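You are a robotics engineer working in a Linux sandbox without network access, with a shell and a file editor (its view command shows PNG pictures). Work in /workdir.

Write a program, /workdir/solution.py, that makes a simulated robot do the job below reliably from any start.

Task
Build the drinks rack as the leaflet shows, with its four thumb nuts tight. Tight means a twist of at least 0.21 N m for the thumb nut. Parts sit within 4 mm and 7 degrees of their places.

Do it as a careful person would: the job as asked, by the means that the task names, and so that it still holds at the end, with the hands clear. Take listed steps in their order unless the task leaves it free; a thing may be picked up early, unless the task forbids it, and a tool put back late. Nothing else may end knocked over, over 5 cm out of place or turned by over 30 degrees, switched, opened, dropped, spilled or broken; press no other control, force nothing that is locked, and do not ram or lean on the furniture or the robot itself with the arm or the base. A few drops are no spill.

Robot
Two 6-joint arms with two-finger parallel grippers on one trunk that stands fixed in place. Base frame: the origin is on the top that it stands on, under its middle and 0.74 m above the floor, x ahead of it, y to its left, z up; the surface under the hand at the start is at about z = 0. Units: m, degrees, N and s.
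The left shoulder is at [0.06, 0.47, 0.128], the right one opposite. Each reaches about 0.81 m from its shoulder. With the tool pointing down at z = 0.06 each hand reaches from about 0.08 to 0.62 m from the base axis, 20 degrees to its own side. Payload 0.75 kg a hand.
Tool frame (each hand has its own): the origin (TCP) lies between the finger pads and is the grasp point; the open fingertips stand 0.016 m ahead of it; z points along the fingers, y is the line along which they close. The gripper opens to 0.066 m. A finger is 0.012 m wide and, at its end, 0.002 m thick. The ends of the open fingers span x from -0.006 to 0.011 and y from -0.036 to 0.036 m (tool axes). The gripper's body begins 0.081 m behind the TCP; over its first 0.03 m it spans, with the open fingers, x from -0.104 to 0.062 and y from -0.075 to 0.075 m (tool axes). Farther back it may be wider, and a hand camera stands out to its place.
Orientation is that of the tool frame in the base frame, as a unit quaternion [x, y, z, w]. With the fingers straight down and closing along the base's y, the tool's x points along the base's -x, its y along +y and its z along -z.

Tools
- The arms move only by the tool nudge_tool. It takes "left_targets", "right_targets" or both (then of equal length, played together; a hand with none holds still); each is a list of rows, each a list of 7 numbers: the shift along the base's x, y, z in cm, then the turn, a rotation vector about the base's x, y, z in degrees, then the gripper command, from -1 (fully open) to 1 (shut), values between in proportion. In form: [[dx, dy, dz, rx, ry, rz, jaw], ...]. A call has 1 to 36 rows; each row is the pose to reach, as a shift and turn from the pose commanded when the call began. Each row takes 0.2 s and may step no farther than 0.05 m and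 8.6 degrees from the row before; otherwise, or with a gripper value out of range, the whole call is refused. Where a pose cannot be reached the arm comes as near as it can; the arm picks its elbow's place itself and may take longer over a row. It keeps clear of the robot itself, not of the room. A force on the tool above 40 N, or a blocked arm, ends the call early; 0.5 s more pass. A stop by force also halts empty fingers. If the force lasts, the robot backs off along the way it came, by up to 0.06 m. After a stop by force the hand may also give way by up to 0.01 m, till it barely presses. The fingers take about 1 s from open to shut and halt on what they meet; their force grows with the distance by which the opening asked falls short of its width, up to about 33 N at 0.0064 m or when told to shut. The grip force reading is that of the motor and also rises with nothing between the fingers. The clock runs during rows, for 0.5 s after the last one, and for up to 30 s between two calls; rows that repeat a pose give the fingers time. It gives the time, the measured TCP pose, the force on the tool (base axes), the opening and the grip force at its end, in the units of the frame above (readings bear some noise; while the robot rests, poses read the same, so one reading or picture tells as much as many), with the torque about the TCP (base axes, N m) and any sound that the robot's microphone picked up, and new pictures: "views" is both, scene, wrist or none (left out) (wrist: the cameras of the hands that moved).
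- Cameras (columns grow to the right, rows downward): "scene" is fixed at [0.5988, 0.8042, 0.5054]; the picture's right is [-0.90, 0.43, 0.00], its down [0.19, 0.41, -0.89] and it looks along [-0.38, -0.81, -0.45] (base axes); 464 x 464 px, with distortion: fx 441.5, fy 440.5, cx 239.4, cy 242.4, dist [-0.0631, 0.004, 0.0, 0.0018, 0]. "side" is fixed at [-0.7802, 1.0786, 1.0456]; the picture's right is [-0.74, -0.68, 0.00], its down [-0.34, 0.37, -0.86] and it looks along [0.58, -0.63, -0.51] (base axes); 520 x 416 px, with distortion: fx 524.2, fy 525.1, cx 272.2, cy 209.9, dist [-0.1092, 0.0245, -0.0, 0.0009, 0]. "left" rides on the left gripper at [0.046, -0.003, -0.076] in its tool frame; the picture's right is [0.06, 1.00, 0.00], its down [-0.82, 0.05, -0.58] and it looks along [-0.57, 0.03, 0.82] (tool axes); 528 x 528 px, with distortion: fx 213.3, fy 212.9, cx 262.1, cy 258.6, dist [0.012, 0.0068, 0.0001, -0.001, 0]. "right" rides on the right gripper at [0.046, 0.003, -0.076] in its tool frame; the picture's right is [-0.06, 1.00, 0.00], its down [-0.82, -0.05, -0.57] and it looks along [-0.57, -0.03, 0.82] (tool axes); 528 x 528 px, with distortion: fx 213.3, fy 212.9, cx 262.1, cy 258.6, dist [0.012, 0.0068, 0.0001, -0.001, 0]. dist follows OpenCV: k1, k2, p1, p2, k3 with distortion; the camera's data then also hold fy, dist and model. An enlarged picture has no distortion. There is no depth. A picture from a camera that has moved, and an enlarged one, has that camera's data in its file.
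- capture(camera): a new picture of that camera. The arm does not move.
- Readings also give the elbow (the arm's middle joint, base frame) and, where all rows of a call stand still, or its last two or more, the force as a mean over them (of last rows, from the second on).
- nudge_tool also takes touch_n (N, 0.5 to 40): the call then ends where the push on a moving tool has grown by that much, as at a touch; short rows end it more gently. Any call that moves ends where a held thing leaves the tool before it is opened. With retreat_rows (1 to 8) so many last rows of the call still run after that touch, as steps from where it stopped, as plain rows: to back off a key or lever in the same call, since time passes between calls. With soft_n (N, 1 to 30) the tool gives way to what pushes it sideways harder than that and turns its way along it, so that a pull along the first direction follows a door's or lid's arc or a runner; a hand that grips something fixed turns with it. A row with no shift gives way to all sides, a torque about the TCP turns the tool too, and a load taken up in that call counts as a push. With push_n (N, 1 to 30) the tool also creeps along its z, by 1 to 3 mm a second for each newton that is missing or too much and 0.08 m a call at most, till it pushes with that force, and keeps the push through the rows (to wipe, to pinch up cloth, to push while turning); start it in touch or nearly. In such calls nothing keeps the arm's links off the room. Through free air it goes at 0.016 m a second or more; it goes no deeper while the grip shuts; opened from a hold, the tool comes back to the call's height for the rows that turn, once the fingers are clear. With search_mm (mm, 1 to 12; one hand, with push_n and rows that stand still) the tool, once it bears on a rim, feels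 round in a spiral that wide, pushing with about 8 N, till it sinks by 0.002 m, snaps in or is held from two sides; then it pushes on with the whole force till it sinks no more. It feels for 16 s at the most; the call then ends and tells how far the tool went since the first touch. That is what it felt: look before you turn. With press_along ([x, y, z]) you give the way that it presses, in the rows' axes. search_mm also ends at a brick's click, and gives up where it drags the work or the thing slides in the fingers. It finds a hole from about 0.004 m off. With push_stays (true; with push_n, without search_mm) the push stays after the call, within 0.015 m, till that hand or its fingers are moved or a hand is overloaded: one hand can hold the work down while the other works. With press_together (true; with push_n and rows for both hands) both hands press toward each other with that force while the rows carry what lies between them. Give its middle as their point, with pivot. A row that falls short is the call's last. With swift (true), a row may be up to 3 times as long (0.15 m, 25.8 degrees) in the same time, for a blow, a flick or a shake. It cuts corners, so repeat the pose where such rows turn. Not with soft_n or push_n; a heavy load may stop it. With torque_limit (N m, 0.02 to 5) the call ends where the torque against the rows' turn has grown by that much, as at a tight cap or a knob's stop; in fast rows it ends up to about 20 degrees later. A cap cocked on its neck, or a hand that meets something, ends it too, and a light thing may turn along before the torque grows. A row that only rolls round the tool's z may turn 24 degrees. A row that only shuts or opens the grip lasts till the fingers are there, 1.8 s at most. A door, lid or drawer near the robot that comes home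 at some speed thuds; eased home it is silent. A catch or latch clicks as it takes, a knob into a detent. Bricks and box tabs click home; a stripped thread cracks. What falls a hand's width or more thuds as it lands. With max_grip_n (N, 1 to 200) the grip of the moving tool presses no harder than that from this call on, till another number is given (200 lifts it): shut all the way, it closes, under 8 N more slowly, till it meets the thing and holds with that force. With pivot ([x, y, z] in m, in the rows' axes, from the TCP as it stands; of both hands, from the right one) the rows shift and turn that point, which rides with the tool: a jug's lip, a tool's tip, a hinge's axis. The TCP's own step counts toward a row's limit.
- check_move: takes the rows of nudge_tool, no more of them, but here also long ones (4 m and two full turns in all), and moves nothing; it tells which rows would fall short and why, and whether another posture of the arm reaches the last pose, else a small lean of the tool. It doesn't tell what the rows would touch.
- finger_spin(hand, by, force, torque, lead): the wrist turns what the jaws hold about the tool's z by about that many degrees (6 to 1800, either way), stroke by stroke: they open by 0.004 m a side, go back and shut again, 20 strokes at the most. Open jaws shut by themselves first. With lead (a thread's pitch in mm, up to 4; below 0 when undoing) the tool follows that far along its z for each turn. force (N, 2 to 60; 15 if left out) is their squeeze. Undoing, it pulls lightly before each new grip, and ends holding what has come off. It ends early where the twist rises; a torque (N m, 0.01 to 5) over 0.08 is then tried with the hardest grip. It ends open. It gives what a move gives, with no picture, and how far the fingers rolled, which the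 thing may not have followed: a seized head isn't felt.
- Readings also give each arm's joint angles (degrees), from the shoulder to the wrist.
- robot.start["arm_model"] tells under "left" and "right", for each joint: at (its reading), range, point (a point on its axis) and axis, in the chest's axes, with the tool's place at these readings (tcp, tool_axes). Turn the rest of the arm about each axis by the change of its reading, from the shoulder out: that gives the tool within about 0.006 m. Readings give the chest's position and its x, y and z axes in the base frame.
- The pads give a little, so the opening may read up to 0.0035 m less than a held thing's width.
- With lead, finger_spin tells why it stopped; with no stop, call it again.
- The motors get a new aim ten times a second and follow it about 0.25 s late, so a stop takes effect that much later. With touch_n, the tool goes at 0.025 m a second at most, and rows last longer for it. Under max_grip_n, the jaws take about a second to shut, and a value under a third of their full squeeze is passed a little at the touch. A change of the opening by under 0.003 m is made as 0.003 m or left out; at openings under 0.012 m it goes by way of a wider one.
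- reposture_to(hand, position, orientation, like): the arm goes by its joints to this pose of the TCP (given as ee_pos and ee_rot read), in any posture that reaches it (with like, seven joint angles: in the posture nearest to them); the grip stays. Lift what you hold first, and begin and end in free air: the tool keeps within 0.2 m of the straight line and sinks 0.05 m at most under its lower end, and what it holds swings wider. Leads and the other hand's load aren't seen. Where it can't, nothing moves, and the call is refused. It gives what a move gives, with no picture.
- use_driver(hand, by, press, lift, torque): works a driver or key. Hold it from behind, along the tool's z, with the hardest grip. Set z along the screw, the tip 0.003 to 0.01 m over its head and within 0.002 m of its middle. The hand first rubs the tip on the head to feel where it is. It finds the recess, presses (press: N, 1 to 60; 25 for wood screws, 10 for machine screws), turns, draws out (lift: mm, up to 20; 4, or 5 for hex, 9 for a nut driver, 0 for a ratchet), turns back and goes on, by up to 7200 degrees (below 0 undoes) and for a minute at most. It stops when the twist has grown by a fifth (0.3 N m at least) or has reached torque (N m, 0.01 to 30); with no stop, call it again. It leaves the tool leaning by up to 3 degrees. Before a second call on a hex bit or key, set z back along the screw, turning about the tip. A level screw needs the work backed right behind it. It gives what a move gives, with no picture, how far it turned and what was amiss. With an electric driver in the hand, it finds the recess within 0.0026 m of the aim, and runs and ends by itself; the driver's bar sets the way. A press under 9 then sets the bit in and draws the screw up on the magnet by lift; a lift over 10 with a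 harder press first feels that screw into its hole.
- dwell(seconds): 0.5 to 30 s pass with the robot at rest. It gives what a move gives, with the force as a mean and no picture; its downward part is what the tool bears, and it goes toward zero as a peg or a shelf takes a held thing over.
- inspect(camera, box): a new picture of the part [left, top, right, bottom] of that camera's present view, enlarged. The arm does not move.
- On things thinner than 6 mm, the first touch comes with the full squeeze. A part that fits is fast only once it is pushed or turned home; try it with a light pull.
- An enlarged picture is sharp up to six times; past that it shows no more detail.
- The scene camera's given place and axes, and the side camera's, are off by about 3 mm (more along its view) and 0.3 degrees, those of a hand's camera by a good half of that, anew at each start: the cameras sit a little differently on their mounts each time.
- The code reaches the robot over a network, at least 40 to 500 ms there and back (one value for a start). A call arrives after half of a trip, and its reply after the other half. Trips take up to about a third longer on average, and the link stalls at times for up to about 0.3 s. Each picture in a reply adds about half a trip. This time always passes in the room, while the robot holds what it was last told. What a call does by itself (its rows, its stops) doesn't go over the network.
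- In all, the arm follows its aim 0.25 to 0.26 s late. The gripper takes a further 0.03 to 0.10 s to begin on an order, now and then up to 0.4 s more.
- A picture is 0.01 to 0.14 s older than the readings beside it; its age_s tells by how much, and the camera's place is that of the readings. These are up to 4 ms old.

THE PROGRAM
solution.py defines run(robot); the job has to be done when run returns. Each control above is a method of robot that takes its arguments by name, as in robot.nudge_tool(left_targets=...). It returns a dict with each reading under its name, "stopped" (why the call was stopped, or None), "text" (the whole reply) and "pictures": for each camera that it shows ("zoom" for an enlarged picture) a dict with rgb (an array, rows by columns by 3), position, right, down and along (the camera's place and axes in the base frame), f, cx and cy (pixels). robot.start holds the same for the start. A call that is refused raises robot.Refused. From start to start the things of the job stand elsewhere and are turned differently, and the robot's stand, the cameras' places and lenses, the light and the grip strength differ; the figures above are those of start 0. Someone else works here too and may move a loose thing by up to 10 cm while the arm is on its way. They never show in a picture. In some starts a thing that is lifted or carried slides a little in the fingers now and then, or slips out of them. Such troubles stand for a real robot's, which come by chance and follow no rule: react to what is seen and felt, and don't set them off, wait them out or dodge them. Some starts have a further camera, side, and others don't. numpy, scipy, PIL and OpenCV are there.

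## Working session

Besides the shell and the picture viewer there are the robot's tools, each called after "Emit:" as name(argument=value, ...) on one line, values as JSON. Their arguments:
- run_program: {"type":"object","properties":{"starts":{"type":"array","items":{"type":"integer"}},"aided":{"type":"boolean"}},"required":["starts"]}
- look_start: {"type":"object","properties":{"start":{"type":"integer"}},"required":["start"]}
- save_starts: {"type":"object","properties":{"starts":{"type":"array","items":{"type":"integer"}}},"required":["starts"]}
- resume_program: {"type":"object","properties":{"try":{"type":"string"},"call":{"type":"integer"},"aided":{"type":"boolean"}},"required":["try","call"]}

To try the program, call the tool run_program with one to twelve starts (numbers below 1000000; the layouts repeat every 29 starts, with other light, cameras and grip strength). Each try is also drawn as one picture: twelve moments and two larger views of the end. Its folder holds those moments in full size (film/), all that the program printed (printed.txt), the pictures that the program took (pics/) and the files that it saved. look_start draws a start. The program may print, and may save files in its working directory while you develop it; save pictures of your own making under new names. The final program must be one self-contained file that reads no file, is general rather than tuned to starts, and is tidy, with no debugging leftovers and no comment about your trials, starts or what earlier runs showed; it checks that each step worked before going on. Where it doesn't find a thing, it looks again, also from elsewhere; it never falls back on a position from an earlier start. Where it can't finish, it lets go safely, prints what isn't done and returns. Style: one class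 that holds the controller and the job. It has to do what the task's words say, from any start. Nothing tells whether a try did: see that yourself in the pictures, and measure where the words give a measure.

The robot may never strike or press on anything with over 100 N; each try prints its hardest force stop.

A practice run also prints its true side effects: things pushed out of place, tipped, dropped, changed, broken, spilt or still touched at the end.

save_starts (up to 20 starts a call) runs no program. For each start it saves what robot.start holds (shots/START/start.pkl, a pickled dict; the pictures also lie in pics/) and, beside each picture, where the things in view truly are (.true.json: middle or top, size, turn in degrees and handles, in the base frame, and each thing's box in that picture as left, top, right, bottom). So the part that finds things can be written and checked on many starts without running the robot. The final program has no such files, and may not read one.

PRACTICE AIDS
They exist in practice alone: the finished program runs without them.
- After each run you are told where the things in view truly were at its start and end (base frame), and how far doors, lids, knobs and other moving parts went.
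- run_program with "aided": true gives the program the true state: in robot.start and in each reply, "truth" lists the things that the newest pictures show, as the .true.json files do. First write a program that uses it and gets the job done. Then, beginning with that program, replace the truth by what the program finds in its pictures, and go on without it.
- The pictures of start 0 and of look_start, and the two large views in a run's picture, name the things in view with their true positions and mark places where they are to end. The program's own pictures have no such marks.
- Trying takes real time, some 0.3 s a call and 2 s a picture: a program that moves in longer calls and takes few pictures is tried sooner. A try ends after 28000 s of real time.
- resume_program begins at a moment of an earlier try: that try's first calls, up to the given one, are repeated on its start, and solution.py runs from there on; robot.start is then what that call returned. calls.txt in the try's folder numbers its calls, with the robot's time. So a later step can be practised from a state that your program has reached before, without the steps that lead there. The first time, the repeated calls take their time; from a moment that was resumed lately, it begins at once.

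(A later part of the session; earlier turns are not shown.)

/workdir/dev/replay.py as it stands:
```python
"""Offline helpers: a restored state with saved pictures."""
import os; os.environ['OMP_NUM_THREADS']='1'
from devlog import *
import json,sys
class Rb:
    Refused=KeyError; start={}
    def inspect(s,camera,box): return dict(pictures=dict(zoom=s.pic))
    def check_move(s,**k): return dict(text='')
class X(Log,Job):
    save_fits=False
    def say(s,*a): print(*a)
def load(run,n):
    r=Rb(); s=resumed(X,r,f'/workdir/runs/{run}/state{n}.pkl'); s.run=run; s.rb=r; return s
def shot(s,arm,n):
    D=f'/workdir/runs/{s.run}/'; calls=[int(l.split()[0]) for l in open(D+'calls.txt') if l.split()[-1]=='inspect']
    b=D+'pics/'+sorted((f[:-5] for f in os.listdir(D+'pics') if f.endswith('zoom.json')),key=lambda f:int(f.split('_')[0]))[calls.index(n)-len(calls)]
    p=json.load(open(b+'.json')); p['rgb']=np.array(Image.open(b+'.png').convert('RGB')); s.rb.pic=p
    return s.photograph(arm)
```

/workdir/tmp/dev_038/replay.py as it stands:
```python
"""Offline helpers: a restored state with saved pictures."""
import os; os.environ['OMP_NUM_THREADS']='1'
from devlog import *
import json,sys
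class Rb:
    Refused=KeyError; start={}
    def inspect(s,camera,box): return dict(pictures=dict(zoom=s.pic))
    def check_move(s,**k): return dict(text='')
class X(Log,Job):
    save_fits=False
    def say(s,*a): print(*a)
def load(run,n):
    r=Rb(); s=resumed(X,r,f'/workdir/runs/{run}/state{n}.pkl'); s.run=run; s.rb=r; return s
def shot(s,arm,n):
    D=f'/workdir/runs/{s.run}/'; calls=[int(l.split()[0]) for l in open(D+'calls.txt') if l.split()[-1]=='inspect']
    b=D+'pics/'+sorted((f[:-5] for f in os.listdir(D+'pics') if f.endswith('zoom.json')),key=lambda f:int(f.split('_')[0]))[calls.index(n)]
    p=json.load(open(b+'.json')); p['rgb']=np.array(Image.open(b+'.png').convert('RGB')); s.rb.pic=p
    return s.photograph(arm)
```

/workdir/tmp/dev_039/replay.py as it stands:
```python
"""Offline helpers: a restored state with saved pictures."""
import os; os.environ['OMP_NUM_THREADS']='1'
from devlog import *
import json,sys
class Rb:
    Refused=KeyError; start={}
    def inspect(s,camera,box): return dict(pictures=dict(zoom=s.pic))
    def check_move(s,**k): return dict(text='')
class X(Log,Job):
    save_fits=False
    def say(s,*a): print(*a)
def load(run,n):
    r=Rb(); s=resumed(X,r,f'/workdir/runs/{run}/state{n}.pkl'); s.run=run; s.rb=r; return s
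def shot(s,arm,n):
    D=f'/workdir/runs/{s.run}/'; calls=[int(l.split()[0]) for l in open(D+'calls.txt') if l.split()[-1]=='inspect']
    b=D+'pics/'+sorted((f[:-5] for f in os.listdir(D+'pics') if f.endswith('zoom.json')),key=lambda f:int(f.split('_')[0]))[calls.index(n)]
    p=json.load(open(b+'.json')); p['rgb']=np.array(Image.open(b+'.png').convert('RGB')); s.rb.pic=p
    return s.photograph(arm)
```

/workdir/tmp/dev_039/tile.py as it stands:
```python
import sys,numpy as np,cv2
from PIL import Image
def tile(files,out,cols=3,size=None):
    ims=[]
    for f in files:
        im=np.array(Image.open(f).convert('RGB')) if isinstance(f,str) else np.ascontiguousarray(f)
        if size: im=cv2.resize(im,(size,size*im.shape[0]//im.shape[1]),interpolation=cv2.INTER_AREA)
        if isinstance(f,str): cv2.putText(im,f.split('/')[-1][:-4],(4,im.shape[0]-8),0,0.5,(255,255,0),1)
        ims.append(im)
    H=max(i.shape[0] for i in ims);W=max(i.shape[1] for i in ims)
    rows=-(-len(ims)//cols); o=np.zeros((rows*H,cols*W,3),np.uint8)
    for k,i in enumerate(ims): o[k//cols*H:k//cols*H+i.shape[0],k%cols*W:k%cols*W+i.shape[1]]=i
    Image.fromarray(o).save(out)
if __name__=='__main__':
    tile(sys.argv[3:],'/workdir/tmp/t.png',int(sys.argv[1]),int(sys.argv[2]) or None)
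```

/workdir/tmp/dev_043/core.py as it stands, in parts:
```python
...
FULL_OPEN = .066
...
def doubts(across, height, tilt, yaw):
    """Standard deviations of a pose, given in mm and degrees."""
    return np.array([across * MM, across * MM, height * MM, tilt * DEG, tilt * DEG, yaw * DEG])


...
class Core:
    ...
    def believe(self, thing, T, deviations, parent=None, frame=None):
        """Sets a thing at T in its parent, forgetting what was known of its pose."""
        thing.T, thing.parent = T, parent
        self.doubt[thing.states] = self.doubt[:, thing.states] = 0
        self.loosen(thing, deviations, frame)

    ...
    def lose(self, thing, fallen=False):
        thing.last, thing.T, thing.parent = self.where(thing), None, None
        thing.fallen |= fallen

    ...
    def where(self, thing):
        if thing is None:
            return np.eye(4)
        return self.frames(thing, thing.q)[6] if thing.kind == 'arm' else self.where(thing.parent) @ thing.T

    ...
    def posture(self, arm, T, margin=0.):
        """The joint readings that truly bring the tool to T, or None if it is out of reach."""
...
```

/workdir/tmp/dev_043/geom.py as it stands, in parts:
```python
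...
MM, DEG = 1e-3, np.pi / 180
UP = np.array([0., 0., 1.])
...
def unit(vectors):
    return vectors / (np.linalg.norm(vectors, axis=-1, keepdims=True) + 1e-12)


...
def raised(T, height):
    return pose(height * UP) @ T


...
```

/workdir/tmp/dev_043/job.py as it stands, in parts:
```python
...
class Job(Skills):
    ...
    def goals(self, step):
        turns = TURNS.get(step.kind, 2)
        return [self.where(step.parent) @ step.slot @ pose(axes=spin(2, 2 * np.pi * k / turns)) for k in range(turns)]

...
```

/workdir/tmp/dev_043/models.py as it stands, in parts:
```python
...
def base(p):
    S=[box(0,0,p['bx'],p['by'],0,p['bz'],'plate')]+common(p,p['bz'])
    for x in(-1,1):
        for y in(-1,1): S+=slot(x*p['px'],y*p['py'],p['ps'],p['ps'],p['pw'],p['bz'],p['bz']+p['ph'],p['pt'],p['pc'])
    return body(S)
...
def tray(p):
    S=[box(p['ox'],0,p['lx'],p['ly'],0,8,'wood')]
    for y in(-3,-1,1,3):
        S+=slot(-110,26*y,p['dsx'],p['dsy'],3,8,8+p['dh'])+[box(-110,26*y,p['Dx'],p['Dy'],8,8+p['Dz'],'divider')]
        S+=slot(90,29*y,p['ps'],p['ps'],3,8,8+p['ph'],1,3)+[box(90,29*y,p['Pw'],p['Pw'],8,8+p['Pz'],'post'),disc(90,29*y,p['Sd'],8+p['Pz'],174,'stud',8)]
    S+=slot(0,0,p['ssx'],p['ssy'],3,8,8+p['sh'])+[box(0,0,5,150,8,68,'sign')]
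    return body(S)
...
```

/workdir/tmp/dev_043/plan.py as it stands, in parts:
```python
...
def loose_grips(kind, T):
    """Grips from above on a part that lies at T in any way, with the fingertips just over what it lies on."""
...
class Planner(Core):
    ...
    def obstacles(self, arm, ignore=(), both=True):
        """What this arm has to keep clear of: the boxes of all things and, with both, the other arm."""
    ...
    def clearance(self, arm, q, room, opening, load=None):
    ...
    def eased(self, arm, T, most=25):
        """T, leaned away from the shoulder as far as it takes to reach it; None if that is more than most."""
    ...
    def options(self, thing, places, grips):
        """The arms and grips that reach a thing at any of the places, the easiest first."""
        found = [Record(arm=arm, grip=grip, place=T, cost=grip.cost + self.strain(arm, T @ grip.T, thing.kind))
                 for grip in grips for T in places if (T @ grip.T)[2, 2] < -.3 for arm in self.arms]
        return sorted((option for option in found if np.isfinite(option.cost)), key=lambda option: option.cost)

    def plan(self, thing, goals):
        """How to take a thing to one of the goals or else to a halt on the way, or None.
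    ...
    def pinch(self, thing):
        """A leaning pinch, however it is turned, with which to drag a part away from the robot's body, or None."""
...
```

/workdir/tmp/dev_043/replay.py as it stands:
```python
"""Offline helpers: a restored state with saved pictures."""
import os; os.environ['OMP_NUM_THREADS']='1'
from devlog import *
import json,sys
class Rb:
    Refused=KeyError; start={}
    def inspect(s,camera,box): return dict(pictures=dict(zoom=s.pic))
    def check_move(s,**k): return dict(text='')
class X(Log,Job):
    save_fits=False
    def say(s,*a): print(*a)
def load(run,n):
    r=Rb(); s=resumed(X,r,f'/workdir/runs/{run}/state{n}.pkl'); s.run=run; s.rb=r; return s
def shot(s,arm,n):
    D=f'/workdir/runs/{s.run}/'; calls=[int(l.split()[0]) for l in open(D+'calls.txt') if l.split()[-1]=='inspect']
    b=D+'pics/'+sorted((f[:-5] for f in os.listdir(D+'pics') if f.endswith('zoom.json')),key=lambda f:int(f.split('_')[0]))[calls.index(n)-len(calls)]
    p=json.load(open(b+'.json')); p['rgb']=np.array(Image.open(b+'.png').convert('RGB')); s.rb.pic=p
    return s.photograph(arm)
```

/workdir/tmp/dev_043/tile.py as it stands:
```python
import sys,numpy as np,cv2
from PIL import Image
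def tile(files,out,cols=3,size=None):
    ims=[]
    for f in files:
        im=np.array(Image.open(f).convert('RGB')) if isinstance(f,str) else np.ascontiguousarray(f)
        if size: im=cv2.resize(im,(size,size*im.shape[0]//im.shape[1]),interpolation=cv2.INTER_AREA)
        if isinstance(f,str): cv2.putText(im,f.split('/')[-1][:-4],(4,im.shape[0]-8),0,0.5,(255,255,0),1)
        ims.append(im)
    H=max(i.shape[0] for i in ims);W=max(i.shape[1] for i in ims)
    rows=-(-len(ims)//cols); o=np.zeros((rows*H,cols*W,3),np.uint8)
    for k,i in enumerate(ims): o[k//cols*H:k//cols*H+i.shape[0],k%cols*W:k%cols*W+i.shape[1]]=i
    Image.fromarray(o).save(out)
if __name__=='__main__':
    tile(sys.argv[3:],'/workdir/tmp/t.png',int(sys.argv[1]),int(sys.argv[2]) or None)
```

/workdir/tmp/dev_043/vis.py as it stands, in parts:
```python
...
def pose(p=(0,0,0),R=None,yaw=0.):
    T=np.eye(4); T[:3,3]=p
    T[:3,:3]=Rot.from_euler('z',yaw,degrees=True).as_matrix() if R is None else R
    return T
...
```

Emit:
run_program(starts=[100,101,102,103,104,105,106,107])

```text
start 100: the program ran to its end; ended at 193 s after 106 calls; force stops 0; side effects: none; picture: runs/044_start100/film.png
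truly, at the start (base frame, m): upper deck middle [0.365, 0.28, 0.015], turned 0.0 degrees; rack post middle [0.495, -0.253, 0.091], turned -90.0 degrees; bay divider middle [0.295, -0.262, 0.033], turned -90.0 degrees; rack post middle [0.495, -0.311, 0.091], turned -90.0 degrees; bay divider middle [0.295, -0.314, 0.033], turned -90.0 degrees; rack post middle [0.495, -0.369, 0.091], turned -90.0 degrees; bay divider middle [0.295, -0.366, 0.033], turned -90.0 degrees; rack post middle [0.495, -0.427, 0.091], turned -90.0 degrees; bay divider middle [0.295, -0.418, 0.033], turned -90.0 degrees; red bay tag middle [0.146, 0.105, 0.015], turned 108.0 degrees; orange bay tag middle [0.154, 0.004, 0.015], turned 2.0 degrees; yellow bay tag middle [0.191, -0.319, 0.015], turned 177.0 degrees; green bay tag middle [0.24, 0.055, 0.015], turned 12.0 degrees; blue bay tag middle [0.493, -0.176, 0.015], turned -45.0 degrees; purple bay tag middle [0.189, -0.111, 0.015], turned 37.0 degrees; drinks sign middle [0.405, -0.34, 0.038], turned -90.0 degrees
truly, at the end (base frame, m): upper deck middle [0.365, 0.28, 0.015], turned 0.0 degrees; rack post middle [0.495, -0.253, 0.091], turned -90.0 degrees; bay divider middle [0.295, -0.262, 0.033], turned -90.0 degrees; rack post middle [0.495, -0.311, 0.091], turned -90.0 degrees; bay divider middle [0.295, -0.314, 0.033], turned -90.0 degrees; rack post middle [0.495, -0.369, 0.091], turned -90.0 degrees; bay divider middle [0.295, -0.366, 0.033], turned -90.0 degrees; rack post middle [0.495, -0.427, 0.091], turned -90.0 degrees; bay divider middle [0.295, -0.418, 0.033], turned -90.0 degrees; red bay tag middle [0.146, 0.105, 0.015], turned 108.0 degrees; orange bay tag middle [0.154, 0.004, 0.015], turned 2.0 degrees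; yellow bay tag middle [0.191, -0.319, 0.015], turned 177.0 degrees; green bay tag middle [0.297, 0.072, 0.033], turned -90.0 degrees; blue bay tag middle [0.499, -0.163, 0.006], turned -52.0 degrees; purple bay tag middle [0.189, -0.111, 0.015], turned 37.0 degrees; drinks sign middle [0.405, -0.34, 0.038], turned -90.0 degrees
Trying again: the blue slipped out of the fingers.
Trying again: the blue is out of reach.
Trying again: the blue is out of reach.
Trying again: the blue is out of reach.
Trying again: the blue is out of reach.
Trying again: the blue is out of reach.
Trying again: the blue is out of reach.
Trying again: the blue is out of reach.
Trying again: the blue is out of reach.
Trying again: the blue is out of reach.
Trying again: the blue is out of reach.
Trying again: the blue is out of reach.
Trying again: the blue is out of reach.
Trying again: the blue is out of reach.
Not done: blue on the base, purple on the base, divider on the base, divider on the base, post on the base, post on the base, post on the base, post on the base, check on the base, deck on the base, nut on the deck, nut on the deck, nut on the deck, nut on the deck, sign on the deck, divider on the deck, divider on the deck, red on the deck, orange on the deck, yellow on the deck, check on the deck.

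start 101: the program ran to its end; ended at 2320 s after 1386 calls; force stops 0; side effects: none; picture: runs/044_start101/film.png
truly, at the start (base frame, m): upper deck middle [0.36, 0.289, 0.015], turned -1.0 degrees; rack post middle [0.495, -0.253, 0.091], turned -90.0 degrees; bay divider middle [0.295, -0.262, 0.033], turned -90.0 degrees; rack post middle [0.495, -0.311, 0.091], turned -90.0 degrees; bay divider middle [0.295, -0.314, 0.033], turned -90.0 degrees; rack post middle [0.495, -0.369, 0.091], turned -90.0 degrees; bay divider middle [0.295, -0.366, 0.033], turned -90.0 degrees; rack post middle [0.495, -0.427, 0.091], turned -90.0 degrees; bay divider middle [0.295, -0.418, 0.033], turned -90.0 degrees; red bay tag middle [0.502, -0.069, 0.015], turned 110.0 degrees; orange bay tag middle [0.494, -0.138, 0.015], turned -176.0 degrees; yellow bay tag middle [0.239, -0.111, 0.015], turned -100.0 degrees; green bay tag middle [0.233, 0.064, 0.015], turned -121.0 degrees; blue bay tag middle [0.16, -0.163, 0.015], turned -7.0 degrees; purple bay tag middle [0.23, -0.171, 0.015], turned 28.0 degrees; drinks sign middle [0.405, -0.34, 0.038], turned -90.0 degrees
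truly, at the end (base frame, m): upper deck middle [0.36, -0.014, 0.169], turned -90.0 degrees; rack post middle [0.416, 0.13, 0.101], turned 0.0 degrees; bay divider middle [0.362, 0.029, 0.197], turned 90.0 degrees; rack post middle [0.304, -0.16, 0.101], turned -2.0 degrees; bay divider middle [0.362, -0.055, 0.197], turned -90.0 degrees; rack post middle [0.304, 0.131, 0.101], turned 0.0 degrees; bay divider middle [0.362, -0.058, 0.043], turned -90.0 degrees; rack post middle [0.416, -0.16, 0.101], turned -91.0 degrees; bay divider middle [0.362, 0.028, 0.043], turned -90.0 degrees; red bay tag middle [0.296, 0.072, 0.187], turned -90.0 degrees; orange bay tag middle [0.297, -0.015, 0.187], turned -90.0 degrees; yellow bay tag middle [0.298, -0.1, 0.187], turned 90.0 degrees; green bay tag middle [0.297, 0.071, 0.033], turned -90.0 degrees; blue bay tag middle [0.296, -0.015, 0.033], turned 90.0 degrees; purple bay tag middle [0.296, -0.101, 0.033], turned 90.0 degrees; drinks sign middle [0.424, -0.014, 0.202], turned -90.0 degrees
The rack is built.

start 102: the program ran to its end; ended at 2506 s after 1326 calls; force stops 0; side effects: none; picture: runs/044_start102/film.png
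truly, at the start (base frame, m): upper deck middle [0.321, 0.238, 0.015], turned 0.0 degrees; rack post middle [0.445, -0.303, 0.091], turned -90.0 degrees; bay divider middle [0.245, -0.312, 0.033], turned -90.0 degrees; rack post middle [0.445, -0.361, 0.091], turned -90.0 degrees; bay divider middle [0.245, -0.364, 0.033], turned -90.0 degrees; rack post middle [0.445, -0.419, 0.091], turned -90.0 degrees; bay divider middle [0.245, -0.416, 0.033], turned -90.0 degrees; rack post middle [0.445, -0.477, 0.091], turned -90.0 degrees; bay divider middle [0.245, -0.468, 0.033], turned -90.0 degrees; red bay tag middle [0.108, 0.027, 0.015], turned -92.0 degrees; orange bay tag middle [0.084, -0.312, 0.015], turned 161.0 degrees; yellow bay tag middle [0.127, -0.078, 0.015], turned -87.0 degrees; green bay tag middle [0.189, -0.086, 0.015], turned -104.0 degrees; blue bay tag middle [0.195, 0.07, 0.015], turned 59.0 degrees; purple bay tag middle [0.435, -0.239, 0.015], turned -102.0 degrees; drinks sign middle [0.355, -0.39, 0.038], turned -90.0 degrees
truly, at the end (base frame, m): upper deck middle [0.31, -0.065, 0.169], turned -90.0 degrees; rack post middle [0.253, -0.209, 0.101], turned -1.0 degrees; bay divider middle [0.312, -0.107, 0.197], turned -90.0 degrees; rack post middle [0.366, -0.21, 0.101], turned -91.0 degrees; bay divider middle [0.312, -0.022, 0.197], turned -89.0 degrees; rack post middle [0.254, 0.08, 0.101], turned -2.0 degrees; bay divider middle [0.312, -0.108, 0.043], turned -90.0 degrees; rack post middle [0.366, 0.08, 0.101], turned -2.0 degrees; bay divider middle [0.312, -0.022, 0.043], turned -90.0 degrees; red bay tag middle [0.247, 0.021, 0.187], turned -90.0 degrees; orange bay tag middle [0.247, -0.066, 0.187], turned -89.0 degrees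; yellow bay tag middle [0.247, -0.152, 0.187], turned -90.0 degrees; green bay tag middle [0.247, 0.022, 0.033], turned -90.0 degrees; blue bay tag middle [0.247, -0.065, 0.033], turned 90.0 degrees; purple bay tag middle [0.246, -0.151, 0.033], turned -90.0 degrees; drinks sign middle [0.374, -0.065, 0.202], turned -90.0 degrees
Trying again: the orange is not where it seemed to be.
Trying again: the hand was stopped on its way.
The rack is built.

start 103: the program ran to its end; ended at 922 s after 587 calls; force stops 0; side effects: none; picture: runs/044_start103/film.png
truly, at the start (base frame, m): upper deck middle [0.369, 0.243, 0.015], turned 2.0 degrees; rack post middle [0.495, -0.303, 0.091], turned -90.0 degrees; bay divider middle [0.295, -0.312, 0.033], turned -90.0 degrees; rack post middle [0.495, -0.361, 0.091], turned -90.0 degrees; bay divider middle [0.295, -0.364, 0.033], turned -90.0 degrees; rack post middle [0.495, -0.419, 0.091], turned -90.0 degrees; bay divider middle [0.295, -0.416, 0.033], turned -90.0 degrees; rack post middle [0.495, -0.477, 0.091], turned -90.0 degrees; bay divider middle [0.295, -0.468, 0.033], turned -90.0 degrees; red bay tag middle [0.476, 0.065, 0.015], turned -175.0 degrees; orange bay tag middle [0.132, 0.155, 0.015], turned 176.0 degrees; yellow bay tag middle [0.476, -0.09, 0.015], turned -25.0 degrees; green bay tag middle [0.254, 0.401, 0.015], turned 76.0 degrees; blue bay tag middle [0.142, -0.091, 0.015], turned -96.0 degrees; purple bay tag middle [0.17, -0.348, 0.015], turned 49.0 degrees; drinks sign middle [0.405, -0.39, 0.038], turned -90.0 degrees
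truly, at the end (base frame, m): upper deck middle [0.359, -0.064, 0.169], turned -90.0 degrees; rack post middle [0.304, -0.21, 0.101], turned 0.0 degrees; bay divider middle [0.295, -0.312, 0.033], turned -90.0 degrees; rack post middle [0.416, -0.21, 0.101], turned -90.0 degrees; bay divider middle [0.295, -0.364, 0.033], turned -90.0 degrees; rack post middle [0.416, 0.08, 0.101], turned -92.0 degrees; bay divider middle [0.362, -0.108, 0.043], turned -90.0 degrees; rack post middle [0.304, 0.08, 0.101], turned 0.0 degrees; bay divider middle [0.362, -0.022, 0.043], turned -90.0 degrees; red bay tag middle [0.112, -0.002, 0.015], turned 90.0 degrees; orange bay tag middle [0.132, 0.155, 0.015], turned 176.0 degrees; yellow bay tag middle [0.173, -0.001, 0.015], turned 91.0 degrees; green bay tag middle [0.297, 0.021, 0.033], turned 90.0 degrees; blue bay tag middle [0.297, -0.064, 0.033], turned -90.0 degrees; purple bay tag middle [0.297, -0.151, 0.033], turned 90.0 degrees; drinks sign middle [0.405, -0.39, 0.038], turned -90.0 degrees
Trying again: the nut is not where it was.

start 104: the program ran to its end; ended at 2399 s after 1256 calls; force stops 0; side effects: none; picture: runs/044_start104/film.png
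truly, at the start (base frame, m): upper deck middle [0.394, 0.322, 0.015], turned -5.0 degrees; rack post middle [0.495, -0.253, 0.091], turned -90.0 degrees; bay divider middle [0.295, -0.262, 0.033], turned -90.0 degrees; rack post middle [0.495, -0.311, 0.091], turned -90.0 degrees; bay divider middle [0.295, -0.314, 0.033], turned -90.0 degrees; rack post middle [0.495, -0.369, 0.091], turned -90.0 degrees; bay divider middle [0.295, -0.366, 0.033], turned -90.0 degrees; rack post middle [0.495, -0.427, 0.091], turned -90.0 degrees; bay divider middle [0.295, -0.418, 0.033], turned -90.0 degrees; red bay tag middle [0.217, -0.377, 0.015], turned -36.0 degrees; orange bay tag middle [0.123, -0.001, 0.015], turned -8.0 degrees; yellow bay tag middle [0.087, 0.059, 0.015], turned 157.0 degrees; green bay tag middle [0.24, -0.074, 0.015], turned -163.0 degrees; blue bay tag middle [0.229, 0.008, 0.015], turned 82.0 degrees; purple bay tag middle [0.157, 0.064, 0.015], turned -75.0 degrees; drinks sign middle [0.405, -0.34, 0.038], turned -90.0 degrees
truly, at the end (base frame, m): upper deck middle [0.36, -0.015, 0.169], turned -90.0 degrees; rack post middle [0.304, 0.13, 0.101], turned -1.0 degrees; bay divider middle [0.362, 0.029, 0.197], turned 90.0 degrees; rack post middle [0.416, 0.13, 0.101], turned 89.0 degrees; bay divider middle [0.362, -0.058, 0.197], turned -90.0 degrees; rack post middle [0.303, -0.16, 0.101], turned -1.0 degrees; bay divider middle [0.362, -0.058, 0.043], turned -90.0 degrees; rack post middle [0.416, -0.16, 0.101], turned -92.0 degrees; bay divider middle [0.362, 0.028, 0.043], turned -90.0 degrees; red bay tag middle [0.297, 0.071, 0.187], turned -90.0 degrees; orange bay tag middle [0.297, -0.014, 0.187], turned -90.0 degrees;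 yellow bay tag middle [0.252, 0.122, 0.006], turned -110.0 degrees; green bay tag middle [0.297, 0.071, 0.033], turned -90.0 degrees; blue bay tag middle [0.297, -0.015, 0.033], turned 90.0 degrees; purple bay tag middle [0.296, -0.1, 0.033], turned -90.0 degrees; drinks sign middle [0.424, -0.015, 0.202], turned -90.0 degrees
Trying again: there is no clear way.
Trying again: the yellow slipped out of the fingers.
Trying again: the yellow is out of reach.
Trying again: the yellow is out of reach.
Trying again: the yellow is out of reach.
Trying again: the yellow is out of reach.
Trying again: the yellow is out of reach.
Trying again: the yellow is out of reach.
Trying again: the yellow is out of reach.
Trying again: the yellow is out of reach.
Trying again: the yellow is out of reach.
Trying again: the yellow is out of reach.
Trying again: the yellow is out of reach.
Trying again: the yellow is out of reach.
Trying again: the yellow is out of reach.
Not done: yellow on the deck, check on the deck.

start 105: the program ran to its end; ended at 279 s after 123 calls; force stops 0; side effects: none; picture: runs/044_start105/film.png
truly, at the start (base frame, m): upper deck middle [0.353, 0.228, 0.015], turned 0.0 degrees; rack post middle [0.495, -0.303, 0.091], turned -90.0 degrees; bay divider middle [0.295, -0.312, 0.033], turned -90.0 degrees; rack post middle [0.495, -0.361, 0.091], turned -90.0 degrees; bay divider middle [0.295, -0.364, 0.033], turned -90.0 degrees; rack post middle [0.495, -0.419, 0.091], turned -90.0 degrees; bay divider middle [0.295, -0.416, 0.033], turned -90.0 degrees; rack post middle [0.495, -0.477, 0.091], turned -90.0 degrees; bay divider middle [0.295, -0.468, 0.033], turned -90.0 degrees; red bay tag middle [0.169, -0.16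, 0.015], turned 32.0 degrees; orange bay tag middle [0.214, -0.201, 0.015], turned -105.0 degrees; yellow bay tag middle [0.477, 0.038, 0.015], turned 0.0 degrees; green bay tag middle [0.495, -0.139, 0.015], turned 148.0 degrees; blue bay tag middle [0.198, -0.462, 0.015], turned 124.0 degrees; purple bay tag middle [0.147, -0.234, 0.015], turned -58.0 degrees; drinks sign middle [0.405, -0.39, 0.038], turned -90.0 degrees
truly, at the end (base frame, m): upper deck middle [0.353, 0.228, 0.015], turned 0.0 degrees; rack post middle [0.495, -0.303, 0.091], turned -90.0 degrees; bay divider middle [0.295, -0.312, 0.033], turned -90.0 degrees; rack post middle [0.495, -0.361, 0.091], turned -90.0 degrees; bay divider middle [0.295, -0.364, 0.033], turned -90.0 degrees; rack post middle [0.495, -0.419, 0.091], turned -90.0 degrees; bay divider middle [0.295, -0.416, 0.033], turned -90.0 degrees; rack post middle [0.495, -0.477, 0.091], turned -90.0 degrees; bay divider middle [0.295, -0.468, 0.033], turned -90.0 degrees; red bay tag middle [0.169, -0.16, 0.015], turned 32.0 degrees; orange bay tag middle [0.214, -0.201, 0.015], turned -105.0 degrees; yellow bay tag middle [0.477, 0.038, 0.015], turned 0.0 degrees; green bay tag middle [0.297, 0.021, 0.033], turned -90.0 degrees; blue bay tag middle [0.198, -0.462, 0.015], turned 124.0 degrees; purple bay tag middle [0.147, -0.234, 0.015], turned -58.0 degrees; drinks sign middle [0.405, -0.39, 0.038], turned -90.0 degrees
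Trying again: not found: nut.
Trying again: the blue is out of reach.
Trying again: the blue is out of reach.
Trying again: the blue is out of reach.
Trying again: the blue is out of reach.
Trying again: the blue is out of reach.
Trying again: the blue is out of reach.
Trying again: the blue is out of reach.
Trying again: the blue is out of reach.
Trying again: the blue is out of reach.
Trying again: the blue is out of reach.
Trying again: the blue is out of reach.
Trying again: the blue is out of reach.
Trying again: the blue is out of reach.
Trying again: the blue is out of reach.
Not done: blue on the base, purple on the base, divider on the base, divider on the base, post on the base, post on the base, post on the base, post on the base, check on the base, deck on the base, nut on the deck, nut on the deck, nut on the deck, nut on the deck, sign on the deck, divider on the deck, divider on the deck, red on the deck, orange on the deck, yellow on the deck, check on the deck.

start 106: the program ran to its end; ended at 973 s after 554 calls; force stops 0; side effects: none; picture: runs/044_start106/film.png
truly, at the start (base frame, m): upper deck middle [0.358, 0.274, 0.015], turned -179.0 degrees; rack post middle [0.495, -0.253, 0.091], turned -90.0 degrees; bay divider middle [0.295, -0.262, 0.033], turned -90.0 degrees; rack post middle [0.495, -0.311, 0.091], turned -90.0 degrees; bay divider middle [0.295, -0.314, 0.033], turned -90.0 degrees; rack post middle [0.495, -0.369, 0.091], turned -90.0 degrees; bay divider middle [0.295, -0.366, 0.033], turned -90.0 degrees; rack post middle [0.495, -0.427, 0.091], turned -90.0 degrees; bay divider middle [0.295, -0.418, 0.033], turned -90.0 degrees; red bay tag middle [0.285, -0.203, 0.015], turned -120.0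 degrees; orange bay tag middle [0.175, 0.017, 0.015], turned -151.0 degrees; yellow bay tag middle [0.158, 0.097, 0.015], turned 154.0 degrees; green bay tag middle [0.498, 0.062, 0.015], turned 112.0 degrees; blue bay tag middle [0.203, -0.179, 0.015], turned -153.0 degrees; purple bay tag middle [0.249, -0.13, 0.015], turned -128.0 degrees; drinks sign middle [0.405, -0.34, 0.038], turned -90.0 degrees
truly, at the end (base frame, m): upper deck middle [0.36, -0.014, 0.169], turned -90.0 degrees; rack post middle [0.304, 0.13, 0.101], turned 0.0 degrees; bay divider middle [0.295, -0.262, 0.033], turned -90.0 degrees; rack post middle [0.416, 0.13, 0.101], turned 89.0 degrees; bay divider middle [0.295, -0.314, 0.033], turned -90.0 degrees; rack post middle [0.304, -0.16, 0.101], turned 0.0 degrees; bay divider middle [0.362, -0.058, 0.043], turned -90.0 degrees; rack post middle [0.416, -0.16, 0.101], turned -90.0 degrees; bay divider middle [0.361, 0.028, 0.043], turned -90.0 degrees; red bay tag middle [0.285, -0.203, 0.015], turned -120.0 degrees; orange bay tag middle [0.175, 0.017, 0.015], turned -151.0 degrees; yellow bay tag middle [0.158, 0.097, 0.015], turned 154.0 degrees; green bay tag middle [0.297, 0.071, 0.033], turned 90.0 degrees; blue bay tag middle [0.297, -0.014, 0.033], turned -90.0 degrees; purple bay tag middle [0.297, -0.1, 0.033], turned -90.0 degrees; drinks sign middle [0.405, -0.34, 0.038], turned -90.0 degrees
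Trying again: the nut is not where it was.

start 107: the program ran to its end; ended at 2440 s after 1312 calls; force stops 0; side effects: none; picture: runs/044_start107/film.png
truly, at the start (base frame, m): upper deck middle [0.361, 0.284, 0.015], turned 0.0 degrees; rack post middle [0.495, -0.253, 0.091], turned -90.0 degrees; bay divider middle [0.295, -0.262, 0.033], turned -90.0 degrees; rack post middle [0.495, -0.311, 0.091], turned -90.0 degrees; bay divider middle [0.295, -0.314, 0.033], turned -90.0 degrees; rack post middle [0.495, -0.369, 0.091], turned -90.0 degrees; bay divider middle [0.295, -0.366, 0.033], turned -90.0 degrees; rack post middle [0.495, -0.427, 0.091], turned -90.0 degrees; bay divider middle [0.295, -0.418, 0.033], turned -90.0 degrees; red bay tag middle [0.233, -0.119, 0.015], turned 117.0 degrees; orange bay tag middle [0.042, -0.109, 0.015], turned 91.0 degrees; yellow bay tag middle [0.154, -0.228, 0.015], turned 34.0 degrees; green bay tag middle [0.173, 0.127, 0.015], turned -46.0 degrees; blue bay tag middle [0.192, 0.011, 0.015], turned -88.0 degrees; purple bay tag middle [0.472, -0.136, 0.015], turned -68.0 degrees; drinks sign middle [0.405, -0.34, 0.038], turned -90.0 degrees
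truly, at the end (base frame, m): upper deck middle [0.361, -0.015, 0.169], turned -90.0 degrees; rack post middle [0.416, 0.13, 0.101], turned -2.0 degrees; bay divider middle [0.363, 0.028, 0.197], turned 90.0 degrees; rack post middle [0.304, 0.13, 0.101], turned -1.0 degrees; bay divider middle [0.362, -0.058, 0.197], turned -90.0 degrees; rack post middle [0.304, -0.16, 0.101], turned -2.0 degrees; bay divider middle [0.362, -0.058, 0.043], turned -90.0 degrees; rack post middle [0.416, -0.159, 0.101], turned -90.0 degrees; bay divider middle [0.362, 0.028, 0.043], turned -90.0 degrees; red bay tag middle [0.299, 0.071, 0.187], turned 90.0 degrees; orange bay tag middle [0.298, -0.015, 0.187], turned 90.0 degrees; yellow bay tag middle [0.297, -0.1, 0.187], turned 90.0 degrees; green bay tag middle [0.298, 0.071, 0.033], turned -90.0 degrees; blue bay tag middle [0.297, -0.015, 0.033], turned -90.0 degrees; purple bay tag middle [0.297, -0.101, 0.033], turned -90.0 degrees; drinks sign middle [0.425, -0.015, 0.202], turned -90.0 degrees
Trying again: the sign does not sit in its place.
The rack is built.
```

```bash
cd /workdir; for n in 103 106; do echo == $n; tail -32 runs/044_start$n/out.txt | cut -c1-170; done
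```

```text
== 103
 919.1 #584 TROUBLE the nut is not where it was
 921.5 #587 Traceback (most recent call last):
  File "solution.py", line 2233, in run
    try: s.build()
         ~~~~~~~^^
  File "solution.py", line 2133, in build
    self.carry_out(step)
    ~~~~~~~~~~~~~~^^^^^^
  File "solution.py", line 2094, in carry_out
    self.fetch(step)
    ~~~~~~~~~~^^^^^^
  File "solution.py", line 2036, in fetch
    self.find([step.parent] + spare)
    ~~~~~~~~~^^^^^^^^^^^^^^^^^^^^^^^
  File "solution.py", line 2018, in find
    self.survey(things)
    ~~~~~~~~~~~^^^^^^^^
  File "solution.py", line 1603, in survey
    self.seek(thing)
    ~~~~~~~~~^^^^^^^
  File "solution.py", line 1594, in seek
    self.look_round(eye)
    ~~~~~~~~~~~~~~~^^^^^
  File "solution.py", line 1480, in look_round
    self.find_part(arm, missing[-1], guesses[0][1])
    ~~~~~~~~~~~~~~^^^^^^^^^^^^^^^^^^^^^^^^^^^^^^^^^
  File "solution.py", line 1403, in find_part
    ways = [(np.eye(4), flat)] + [(lean, askew) for lean in [pose(.004 * UP)] + leans] * thing.fallen
                                 ~~~~~~~~~~~~~~~~~~~~~~~~~~~~~~~~~~~~~~~~~~~~~~~~~~~~~~^~~~~~~~~~~~~~
TypeError: can't multiply sequence by non-int of type 'numpy.bool'

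 921.5 #587 SAVED 587
== 106
 971.0 #553   pic141 left tray score 0.86 n 219 surprise 1.6 [ 0.25 -2.32 -0.48  0.07 -0.14  0.3 ] 
 971.0 #554 Traceback (most recent call last):
  File "solution.py", line 2233, in run
    try: s.build()
         ~~~~~~~^^
  File "solution.py", line 2133, in build
    self.carry_out(step)
    ~~~~~~~~~~~~~~^^^^^^
  File "solution.py", line 2094, in carry_out
    self.fetch(step)
    ~~~~~~~~~~^^^^^^
  File "solution.py", line 2036, in fetch
    self.find([step.parent] + spare)
    ~~~~~~~~~^^^^^^^^^^^^^^^^^^^^^^^
  File "solution.py", line 2018, in find
    self.survey(things)
    ~~~~~~~~~~~^^^^^^^^
  File "solution.py", line 1603, in survey
    self.seek(thing)
    ~~~~~~~~~^^^^^^^
  File "solution.py", line 1594, in seek
    self.look_round(eye)
    ~~~~~~~~~~~~~~~^^^^^
  File "solution.py", line 1480, in look_round
    self.find_part(arm, missing[-1], guesses[0][1])
    ~~~~~~~~~~~~~~^^^^^^^^^^^^^^^^^^^^^^^^^^^^^^^^^
  File "solution.py", line 1403, in find_part
    ways = [(np.eye(4), flat)] + [(lean, askew) for lean in [pose(.004 * UP)] + leans] * thing.fallen
                                 ~~~~~~~~~~~~~~~~~~~~~~~~~~~~~~~~~~~~~~~~~~~~~~~~~~~~~~^~~~~~~~~~~~~~
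TypeError: can't multiply sequence by non-int of type 'numpy.bool'

 971.0 #554 SAVED 554
```

```bash
cd /workdir; for n in 100 104 105; do echo == $n; grep -n "PLAN\|TROUBLE\|FOUND\|EXAMINED\|PINCH\|GONE\|SAVED" runs/044_start$n/out.txt | uniq -f2 | tail -14 | cut -c1-170; done
```

```text
== 100
64:  20.4 #14 FOUND orange [139.66   2.8   -0.05] 1.0
81:  30.8 #17 FOUND purple [ 173.03 -114.63   -0.04] 1.0
91:  30.8 #18 FOUND yellow [ 169.79 -323.56   -0.04] 1.0
98:  39.1 #22 FOUND nut [326.95 391.08  -0.09] 1.0
102:  39.1 #23 FOUND nut [ 92.72 238.51   0.02] 1.0
109:  49.8 #28 FOUND nut [435.26 403.44   0.03] 1.0
117:  49.8 #32 FOUND nut [465.88 495.29   0.07] 1.0
132:  77.9 #44 PLAN green left left tilt 0 0.012 0.2 False [236.83  51.48   0.01] [293.89  69.56  17.96]
165: 130.0 #73 SAVED 73
166: 130.0 #73 PLAN blue right right tilt 0 0.012 0.2 False [ 489.76 -178.1     0.06] [293.63 -16.38  18.  ]
176: 167.8 #96 TROUBLE the blue slipped out of the fingers
196: 176.7 #103 FOUND blue [ 485.56 -174.2     5.71] -0.0
199: 182.0 #105 EXAMINED blue [ 485.56 -174.15    5.35] [ 0.78  0.62 -0.  ]
200: 182.0 #105 TROUBLE the blue is out of reach
== 104
970:2045.3 #1081 SAVED 1081
971:2045.3 #1081 PLAN divider right right tilt 40 0.005 3.3 False [ 293.18 -263.77    8.  ] [361.46  25.87 172.23]
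1009:2112.4 #1114 SAVED 1114
1010:2112.4 #1114 PLAN divider right right tilt 10 0.005 0.3 False [ 293.13 -315.54    8.01] [361.16 -59.87 172.43]
1053:2177.0 #1150 SAVED 1150
1054:2177.0 #1150 PLAN red right right tilt -20 0.012 1.8 False [ 215.1  -379.57    0.01] [296.5   69.35 172.15]
1094:2241.0 #1185 SAVED 1185
1095:2241.0 #1185 PLAN orange right right tilt 10 0.012 0.4 False [121.27  -2.06  -0.03] [296.18 -16.59 172.29]
1135:2303.0 #1220 SAVED 1220
1136:2303.0 #1220 PLAN yellow right right tilt 0 0.012 0.2 False [85.66 57.6  -0.07] [ 295.82 -102.54  172.44]
1145:2337.8 #1239 TROUBLE the yellow slipped out of the fingers
1169:2375.0 #1252 FOUND yellow [265.48 116.33   5.77] 0.0
1172:2386.8 #1255 EXAMINED yellow [265.12 115.52   5.83] [-0.94  0.35 -0.02]
1173:2386.8 #1255 TROUBLE the yellow is out of reach
== 105
35:  20.9 #11 FOUND green [ 487.19 -146.59   -0.02] 1.0
45:  20.9 #12 FOUND orange [ 203.9  -209.36   -0.02] 1.0
59:  20.9 #13 FOUND yellow [468.88  31.4    0.01] 1.0
72:  31.6 #17 FOUND purple [ 134.68 -241.28   -0.02] 1.0
88:  31.6 #19 FOUND nut [144.24 123.03  -0.  ] 1.0
110:  68.2 #34 FOUND blue [ 181.41 -468.76   -0.08] 1.0
117:  75.0 #37 FOUND nut [235.17   5.     0.  ] 1.0
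129:  81.4 #40 FOUND red [ 155.12 -164.72    0.03] 1.0
136:  86.7 #43 FOUND nut [325.23 346.18   0.07] 1.0
187: 215.7 #94 TROUBLE not found: nut
188: 215.7 #94 PLAN green right right tilt 0 0.012 0.1 False [ 484.92 -146.45   -0.03] [286.87  15.19  17.95]
217: 269.6 #122 SAVED 122
218: 269.6 #122 TROUBLE the blue is out of reach
```

```bash
cd /workdir; sed -i 's/        thing.fallen |= fallen/        thing.fallen |= bool(fallen)/' dev/core.py; ls runs/044_start10{0,4,5}/film | tail -42 | tr '\n' ' '; python3 dev/tile.py 3 520 $(for n in 100 104 105; do ls runs/044_start$n/film/* | tail -1; done) runs/044_start100/$(ls runs/044_start100 | grep fit | tail -1) runs/044_start104/$(ls runs/044_start104 | grep fit | tail -1)  runs/044_start105/fit003.jpg
```

```text
runs/044_start100/film: 00_0s.png 01_15s.png 02_31s.png 03_49s.png 04_60s.png 05_85s.png 06_97s.png 07_117s.png 08_130s.png 09_149s.png 10_177s.png 11_193s.png  runs/044_start104/film: 00_0s.png 01_51s.png 02_106s.png 03_219s.png 04_356s.png 05_558s.png 06_767s.png 07_947s.png 08_1171s.png 09_1602s.png 10_1978s.png 11_2399s.png  runs/044_start105/film: 00_0s.png 01_24s.png 02_49s.png 03_68s.png 04_87s.png 05_105s.png 06_120s.png 07_142s.png 08_170s.png 09_208s.png 10_248s.png 11_279s.png 
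```

View /workdir/tmp/t.png

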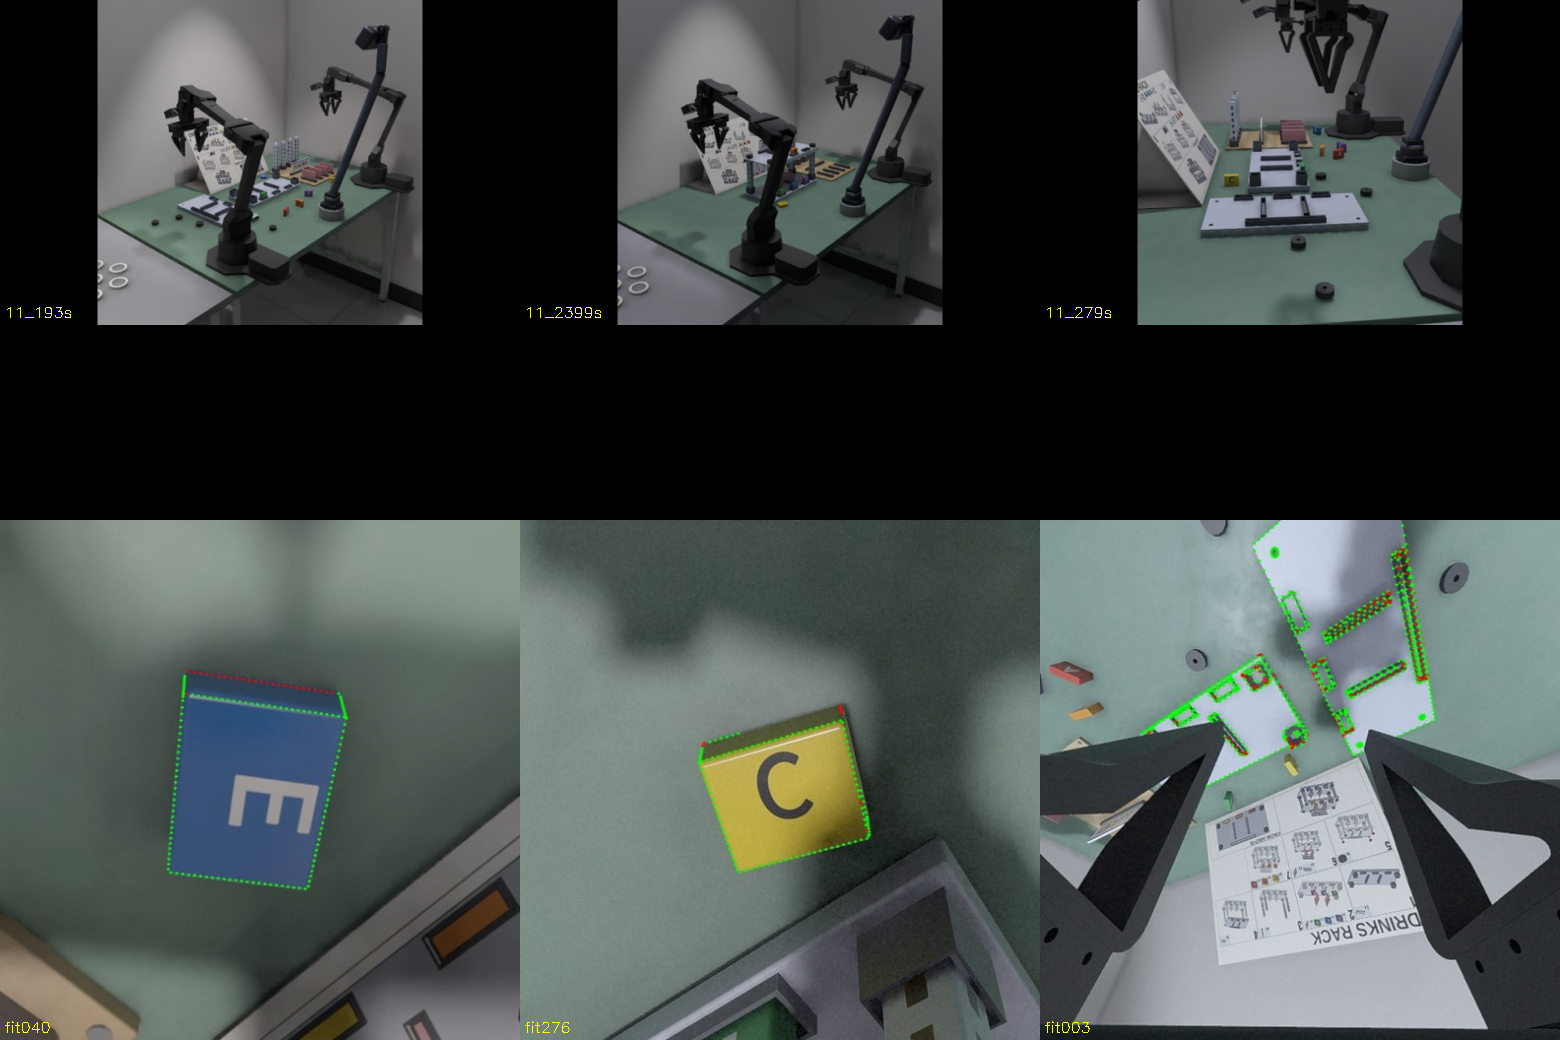

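```bash
cd /workdir; cat > /tmp/cases.py <<'E'
import sys; sys.path.insert(0,'/workdir/dev')
from replay import *
import time
def lying(p,z):
    z=unit(np.array([z[0],z[1],0.])); x=UP; return pose(np.array(p)*MM,np.c_[x,np.cross(z,x),z])
def case(n):
    if n==100:
        s=load('044_start100',73); th=[t for t in s.everything if t.kind=='blue'][0]; s.believe(th,lying((485.56,-174.15,5.8),(.78,.62)),doubts(1,1,1,1))
    if n==104:
        s=load('044_start104',1220); th=[t for t in s.everything if t.kind=='yellow'][0]; s.believe(th,lying((265.12,115.52,5.8),(-.94,.35)),doubts(1,1,1,1))
    if n==105:
        s=load('044_start105',122); th=[t for t in s.everything if t.kind=='blue'][0]
    step=next(st for st in s.steps if st.kind==th.kind)
    return s,th,step
E
cat > /tmp/t.py <<'E'
exec(open('/tmp/cases.py').read())
for n in (100,104,105):
    s,th,step=case(n); here=s.where(th)
    print('==',n,here[:3,3]*1000,'base',s.base.T[:3,3]*1000,'tray',s.tray.T[:3,3]*1000,'leaflet',None if s.leaflet.T is None else s.leaflet.T[:3,3]*1000)
    G=loose_grips(th.kind,here) if here[2,2]<.7 else s.grips[th.kind]
    opts=s.options(th,[here],G); print(len(G),'grips',len(opts),'reachable')
    rows=[]
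    for o in opts:
        room=s.obstacles(o.arm,[th],both=False); T=here@o.grip.T
        poses=[s.eased(o.arm,P) for P in (T,raised(T,.04),T@pose((0,0,-.03)))]
        if any(P is None for P in poses): continue
        op=min(o.grip.width+.01,FULL_OPEN)
        g=[s.clearance(o.arm,s.posture(o.arm,P),room,op) for P in poses]; room.guarded=False
        g2=[s.clearance(o.arm,s.posture(o.arm,P),room,op) for P in poses]
        rows.append((min(g),o.arm.name,o.grip.tilt,round(o.grip.width,3),round(o.cost,1),np.array(g)*1000,np.array(g2)*1000))
    for r in sorted(rows,key=lambda r:-r[0])[:5]: print('  ',*r[1:])
    t=time.time(); p=s.plan(th,s.goals(step)); print('plan',p is not None,round(time.time()-t,1),'pinch',s.pinch(th))
E
python3 /tmp/t.py
```

```text
== 100 [ 485.56 -174.15    5.8 ] base [356.63 -16.42  -0.  ] tray [ 401.16 -341.16    0.02] leaflet [534.75 -50.81   0.03]
60 grips 37 reachable
   right 35 0.03 2.0 [ 0.5  26.77  9.43] [ 0.5  26.77  9.43]
   right 20 0.03 0.9 [ 0.5  32.82 20.58] [ 0.5  32.82 20.58]
   right 20 0.03 0.7 [ 0.5  34.34 25.44] [ 0.5  34.34 25.44]
   right 20 0.03 1.0 [ 0.5  31.69 28.69] [ 0.5  31.69 28.69]
   right 0 0.036 0.0 [ 0.5  19.72 18.86] [ 0.5  19.72 18.86]
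plan True 1.4 pinch None
== 104 [265.12 115.52   5.8 ] base [359.4  -16.07   0.08] tray [ 402.87 -341.81    0.01] leaflet [540.56  -3.25   0.04]
60 grips 66 reachable
   left 35 0.036 2.6 [ 0.5  28.62 25.07] [ 0.5  28.62 25.07]
   left 35 0.036 2.3 [ 0.5  20.74 25.07] [ 0.5  20.74 25.07]
   left 35 0.036 2.6 [ 0.5  12.92 25.07] [ 0.5  12.92 25.07]
   left 20 0.036 1.2 [ 0.5  15.06 26.48] [ 0.5  15.06 26.48]
   left 20 0.036 0.9 [ 0.5   7.18 19.  ] [ 0.5   7.18 19.  ]
plan False 0.5 pinch None
== 105 [ 184.39 -467.     -0.12] base [348.58 -70.33  -0.03] tray [ 391.77 -396.73    0.03] leaflet [528.28 -58.92  -0.06]
68 grips 38 reachable
   right -20 0.036 1.4 [-12.5  -12.5   -3.19] [ 5.5  28.94 13.79]
   right 20 0.036 1.9 [-12.71 -12.68  -3.04] [-2.01 16.93 14.47]
   right 40 0.012 1.8 [-10.69 -10.69 -12.88] [  3.34   3.34 -12.88]
   right -30 0.036 1.9 [-13.2  -13.2    0.52] [-3.3  24.43  4.33]
   right -30 0.012 0.9 [-14.82 -13.42  -3.64] [ 7.2  14.9   2.24]
plan False 0.1 pinch None
```

```bash
cd /workdir; python3 - <<'E'
import json,glob,numpy as np
ns=[]
for d in range(29):
    for f in glob.glob(f'/workdir/shots/{d}/pics/*.true.json'):
        j=json.load(open(f)); j=j if isinstance(j,list) else j.get('things',j)
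        for t in j:
            if 'nut' in t['name'] or 'tag' in t['name']:
                c=t.get('centre') or t.get('middle'); ns.append((d,t['name'][:5],round(c[0],3),round(c[1],3)))
ns=sorted(set(ns)); a=np.array([n[2:] for n in ns]); print(len(ns),a.min(0),a.max(0)); print([n for n in ns if n[0]==18]); print([n for n in ns if abs(n[3])>.5])
E
sed -n '1,187p' runs/044_start105/out.txt | grep "nut\|GONE" | cut -c1-130 | head -30
```

```text
174 [ 0.007 -0.512] [0.51 0.5 ]
[(18, 'blue ', 0.198, -0.462), (18, 'green', 0.495, -0.139), (18, 'orang', 0.214, -0.201), (18, 'purpl', 0.147, -0.234), (18, 'red b', 0.169, -0.16), (18, 'yello', 0.477, 0.038)]
[(25, 'blue ', 0.218, -0.512)]
  31.6 #19   pic11 left nut score 0.83 n 76 surprise 0.5 [-0.53 -0.12  0.25  0.   -0.88  1.2 ] 
  31.6 #19   pic11 left nut score 0.83 n 76 surprise 0.5 [-0.53 -0.12  0.25  0.   -0.88  1.2 ] 
  31.6 #19 FOUND nut [144.24 123.03  -0.  ] 1.0
  31.6 #20   pic12 left nut score 0.96 n 50 surprise 0.4 [-0.11  0.07  0.25 -0.06  0.43 -0.44] REJECT
  75.0 #37   pic21 right nut score 0.96 n 67 surprise 0.5 [ 0.43  0.11  0.36 -0.13  0.2  -0.32] 
  75.0 #37   pic21 right nut score 0.96 n 67 surprise 0.5 [ 0.43  0.11  0.36 -0.13  0.2  -0.32] 
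  75.0 #37 FOUND nut [235.17   5.     0.  ] 1.0
  86.7 #43   pic25 right nut score 0.87 n 46 surprise 0.6 [ 0.17  1.31  0.93  0.11 -0.3   0.44] 
  86.7 #43   pic25 right nut score 0.87 n 46 surprise 0.6 [ 0.17  1.31  0.93  0.11 -0.3   0.44] 
  86.7 #43 FOUND nut [325.23 346.18   0.07] 1.0
 132.2 #62   pic34 left nut score 0.00 n 60 surprise 0.0 [0. 0. 0. 0. 0. 0.] REJECT
 215.7 #94 TROUBLE not found: nut
```

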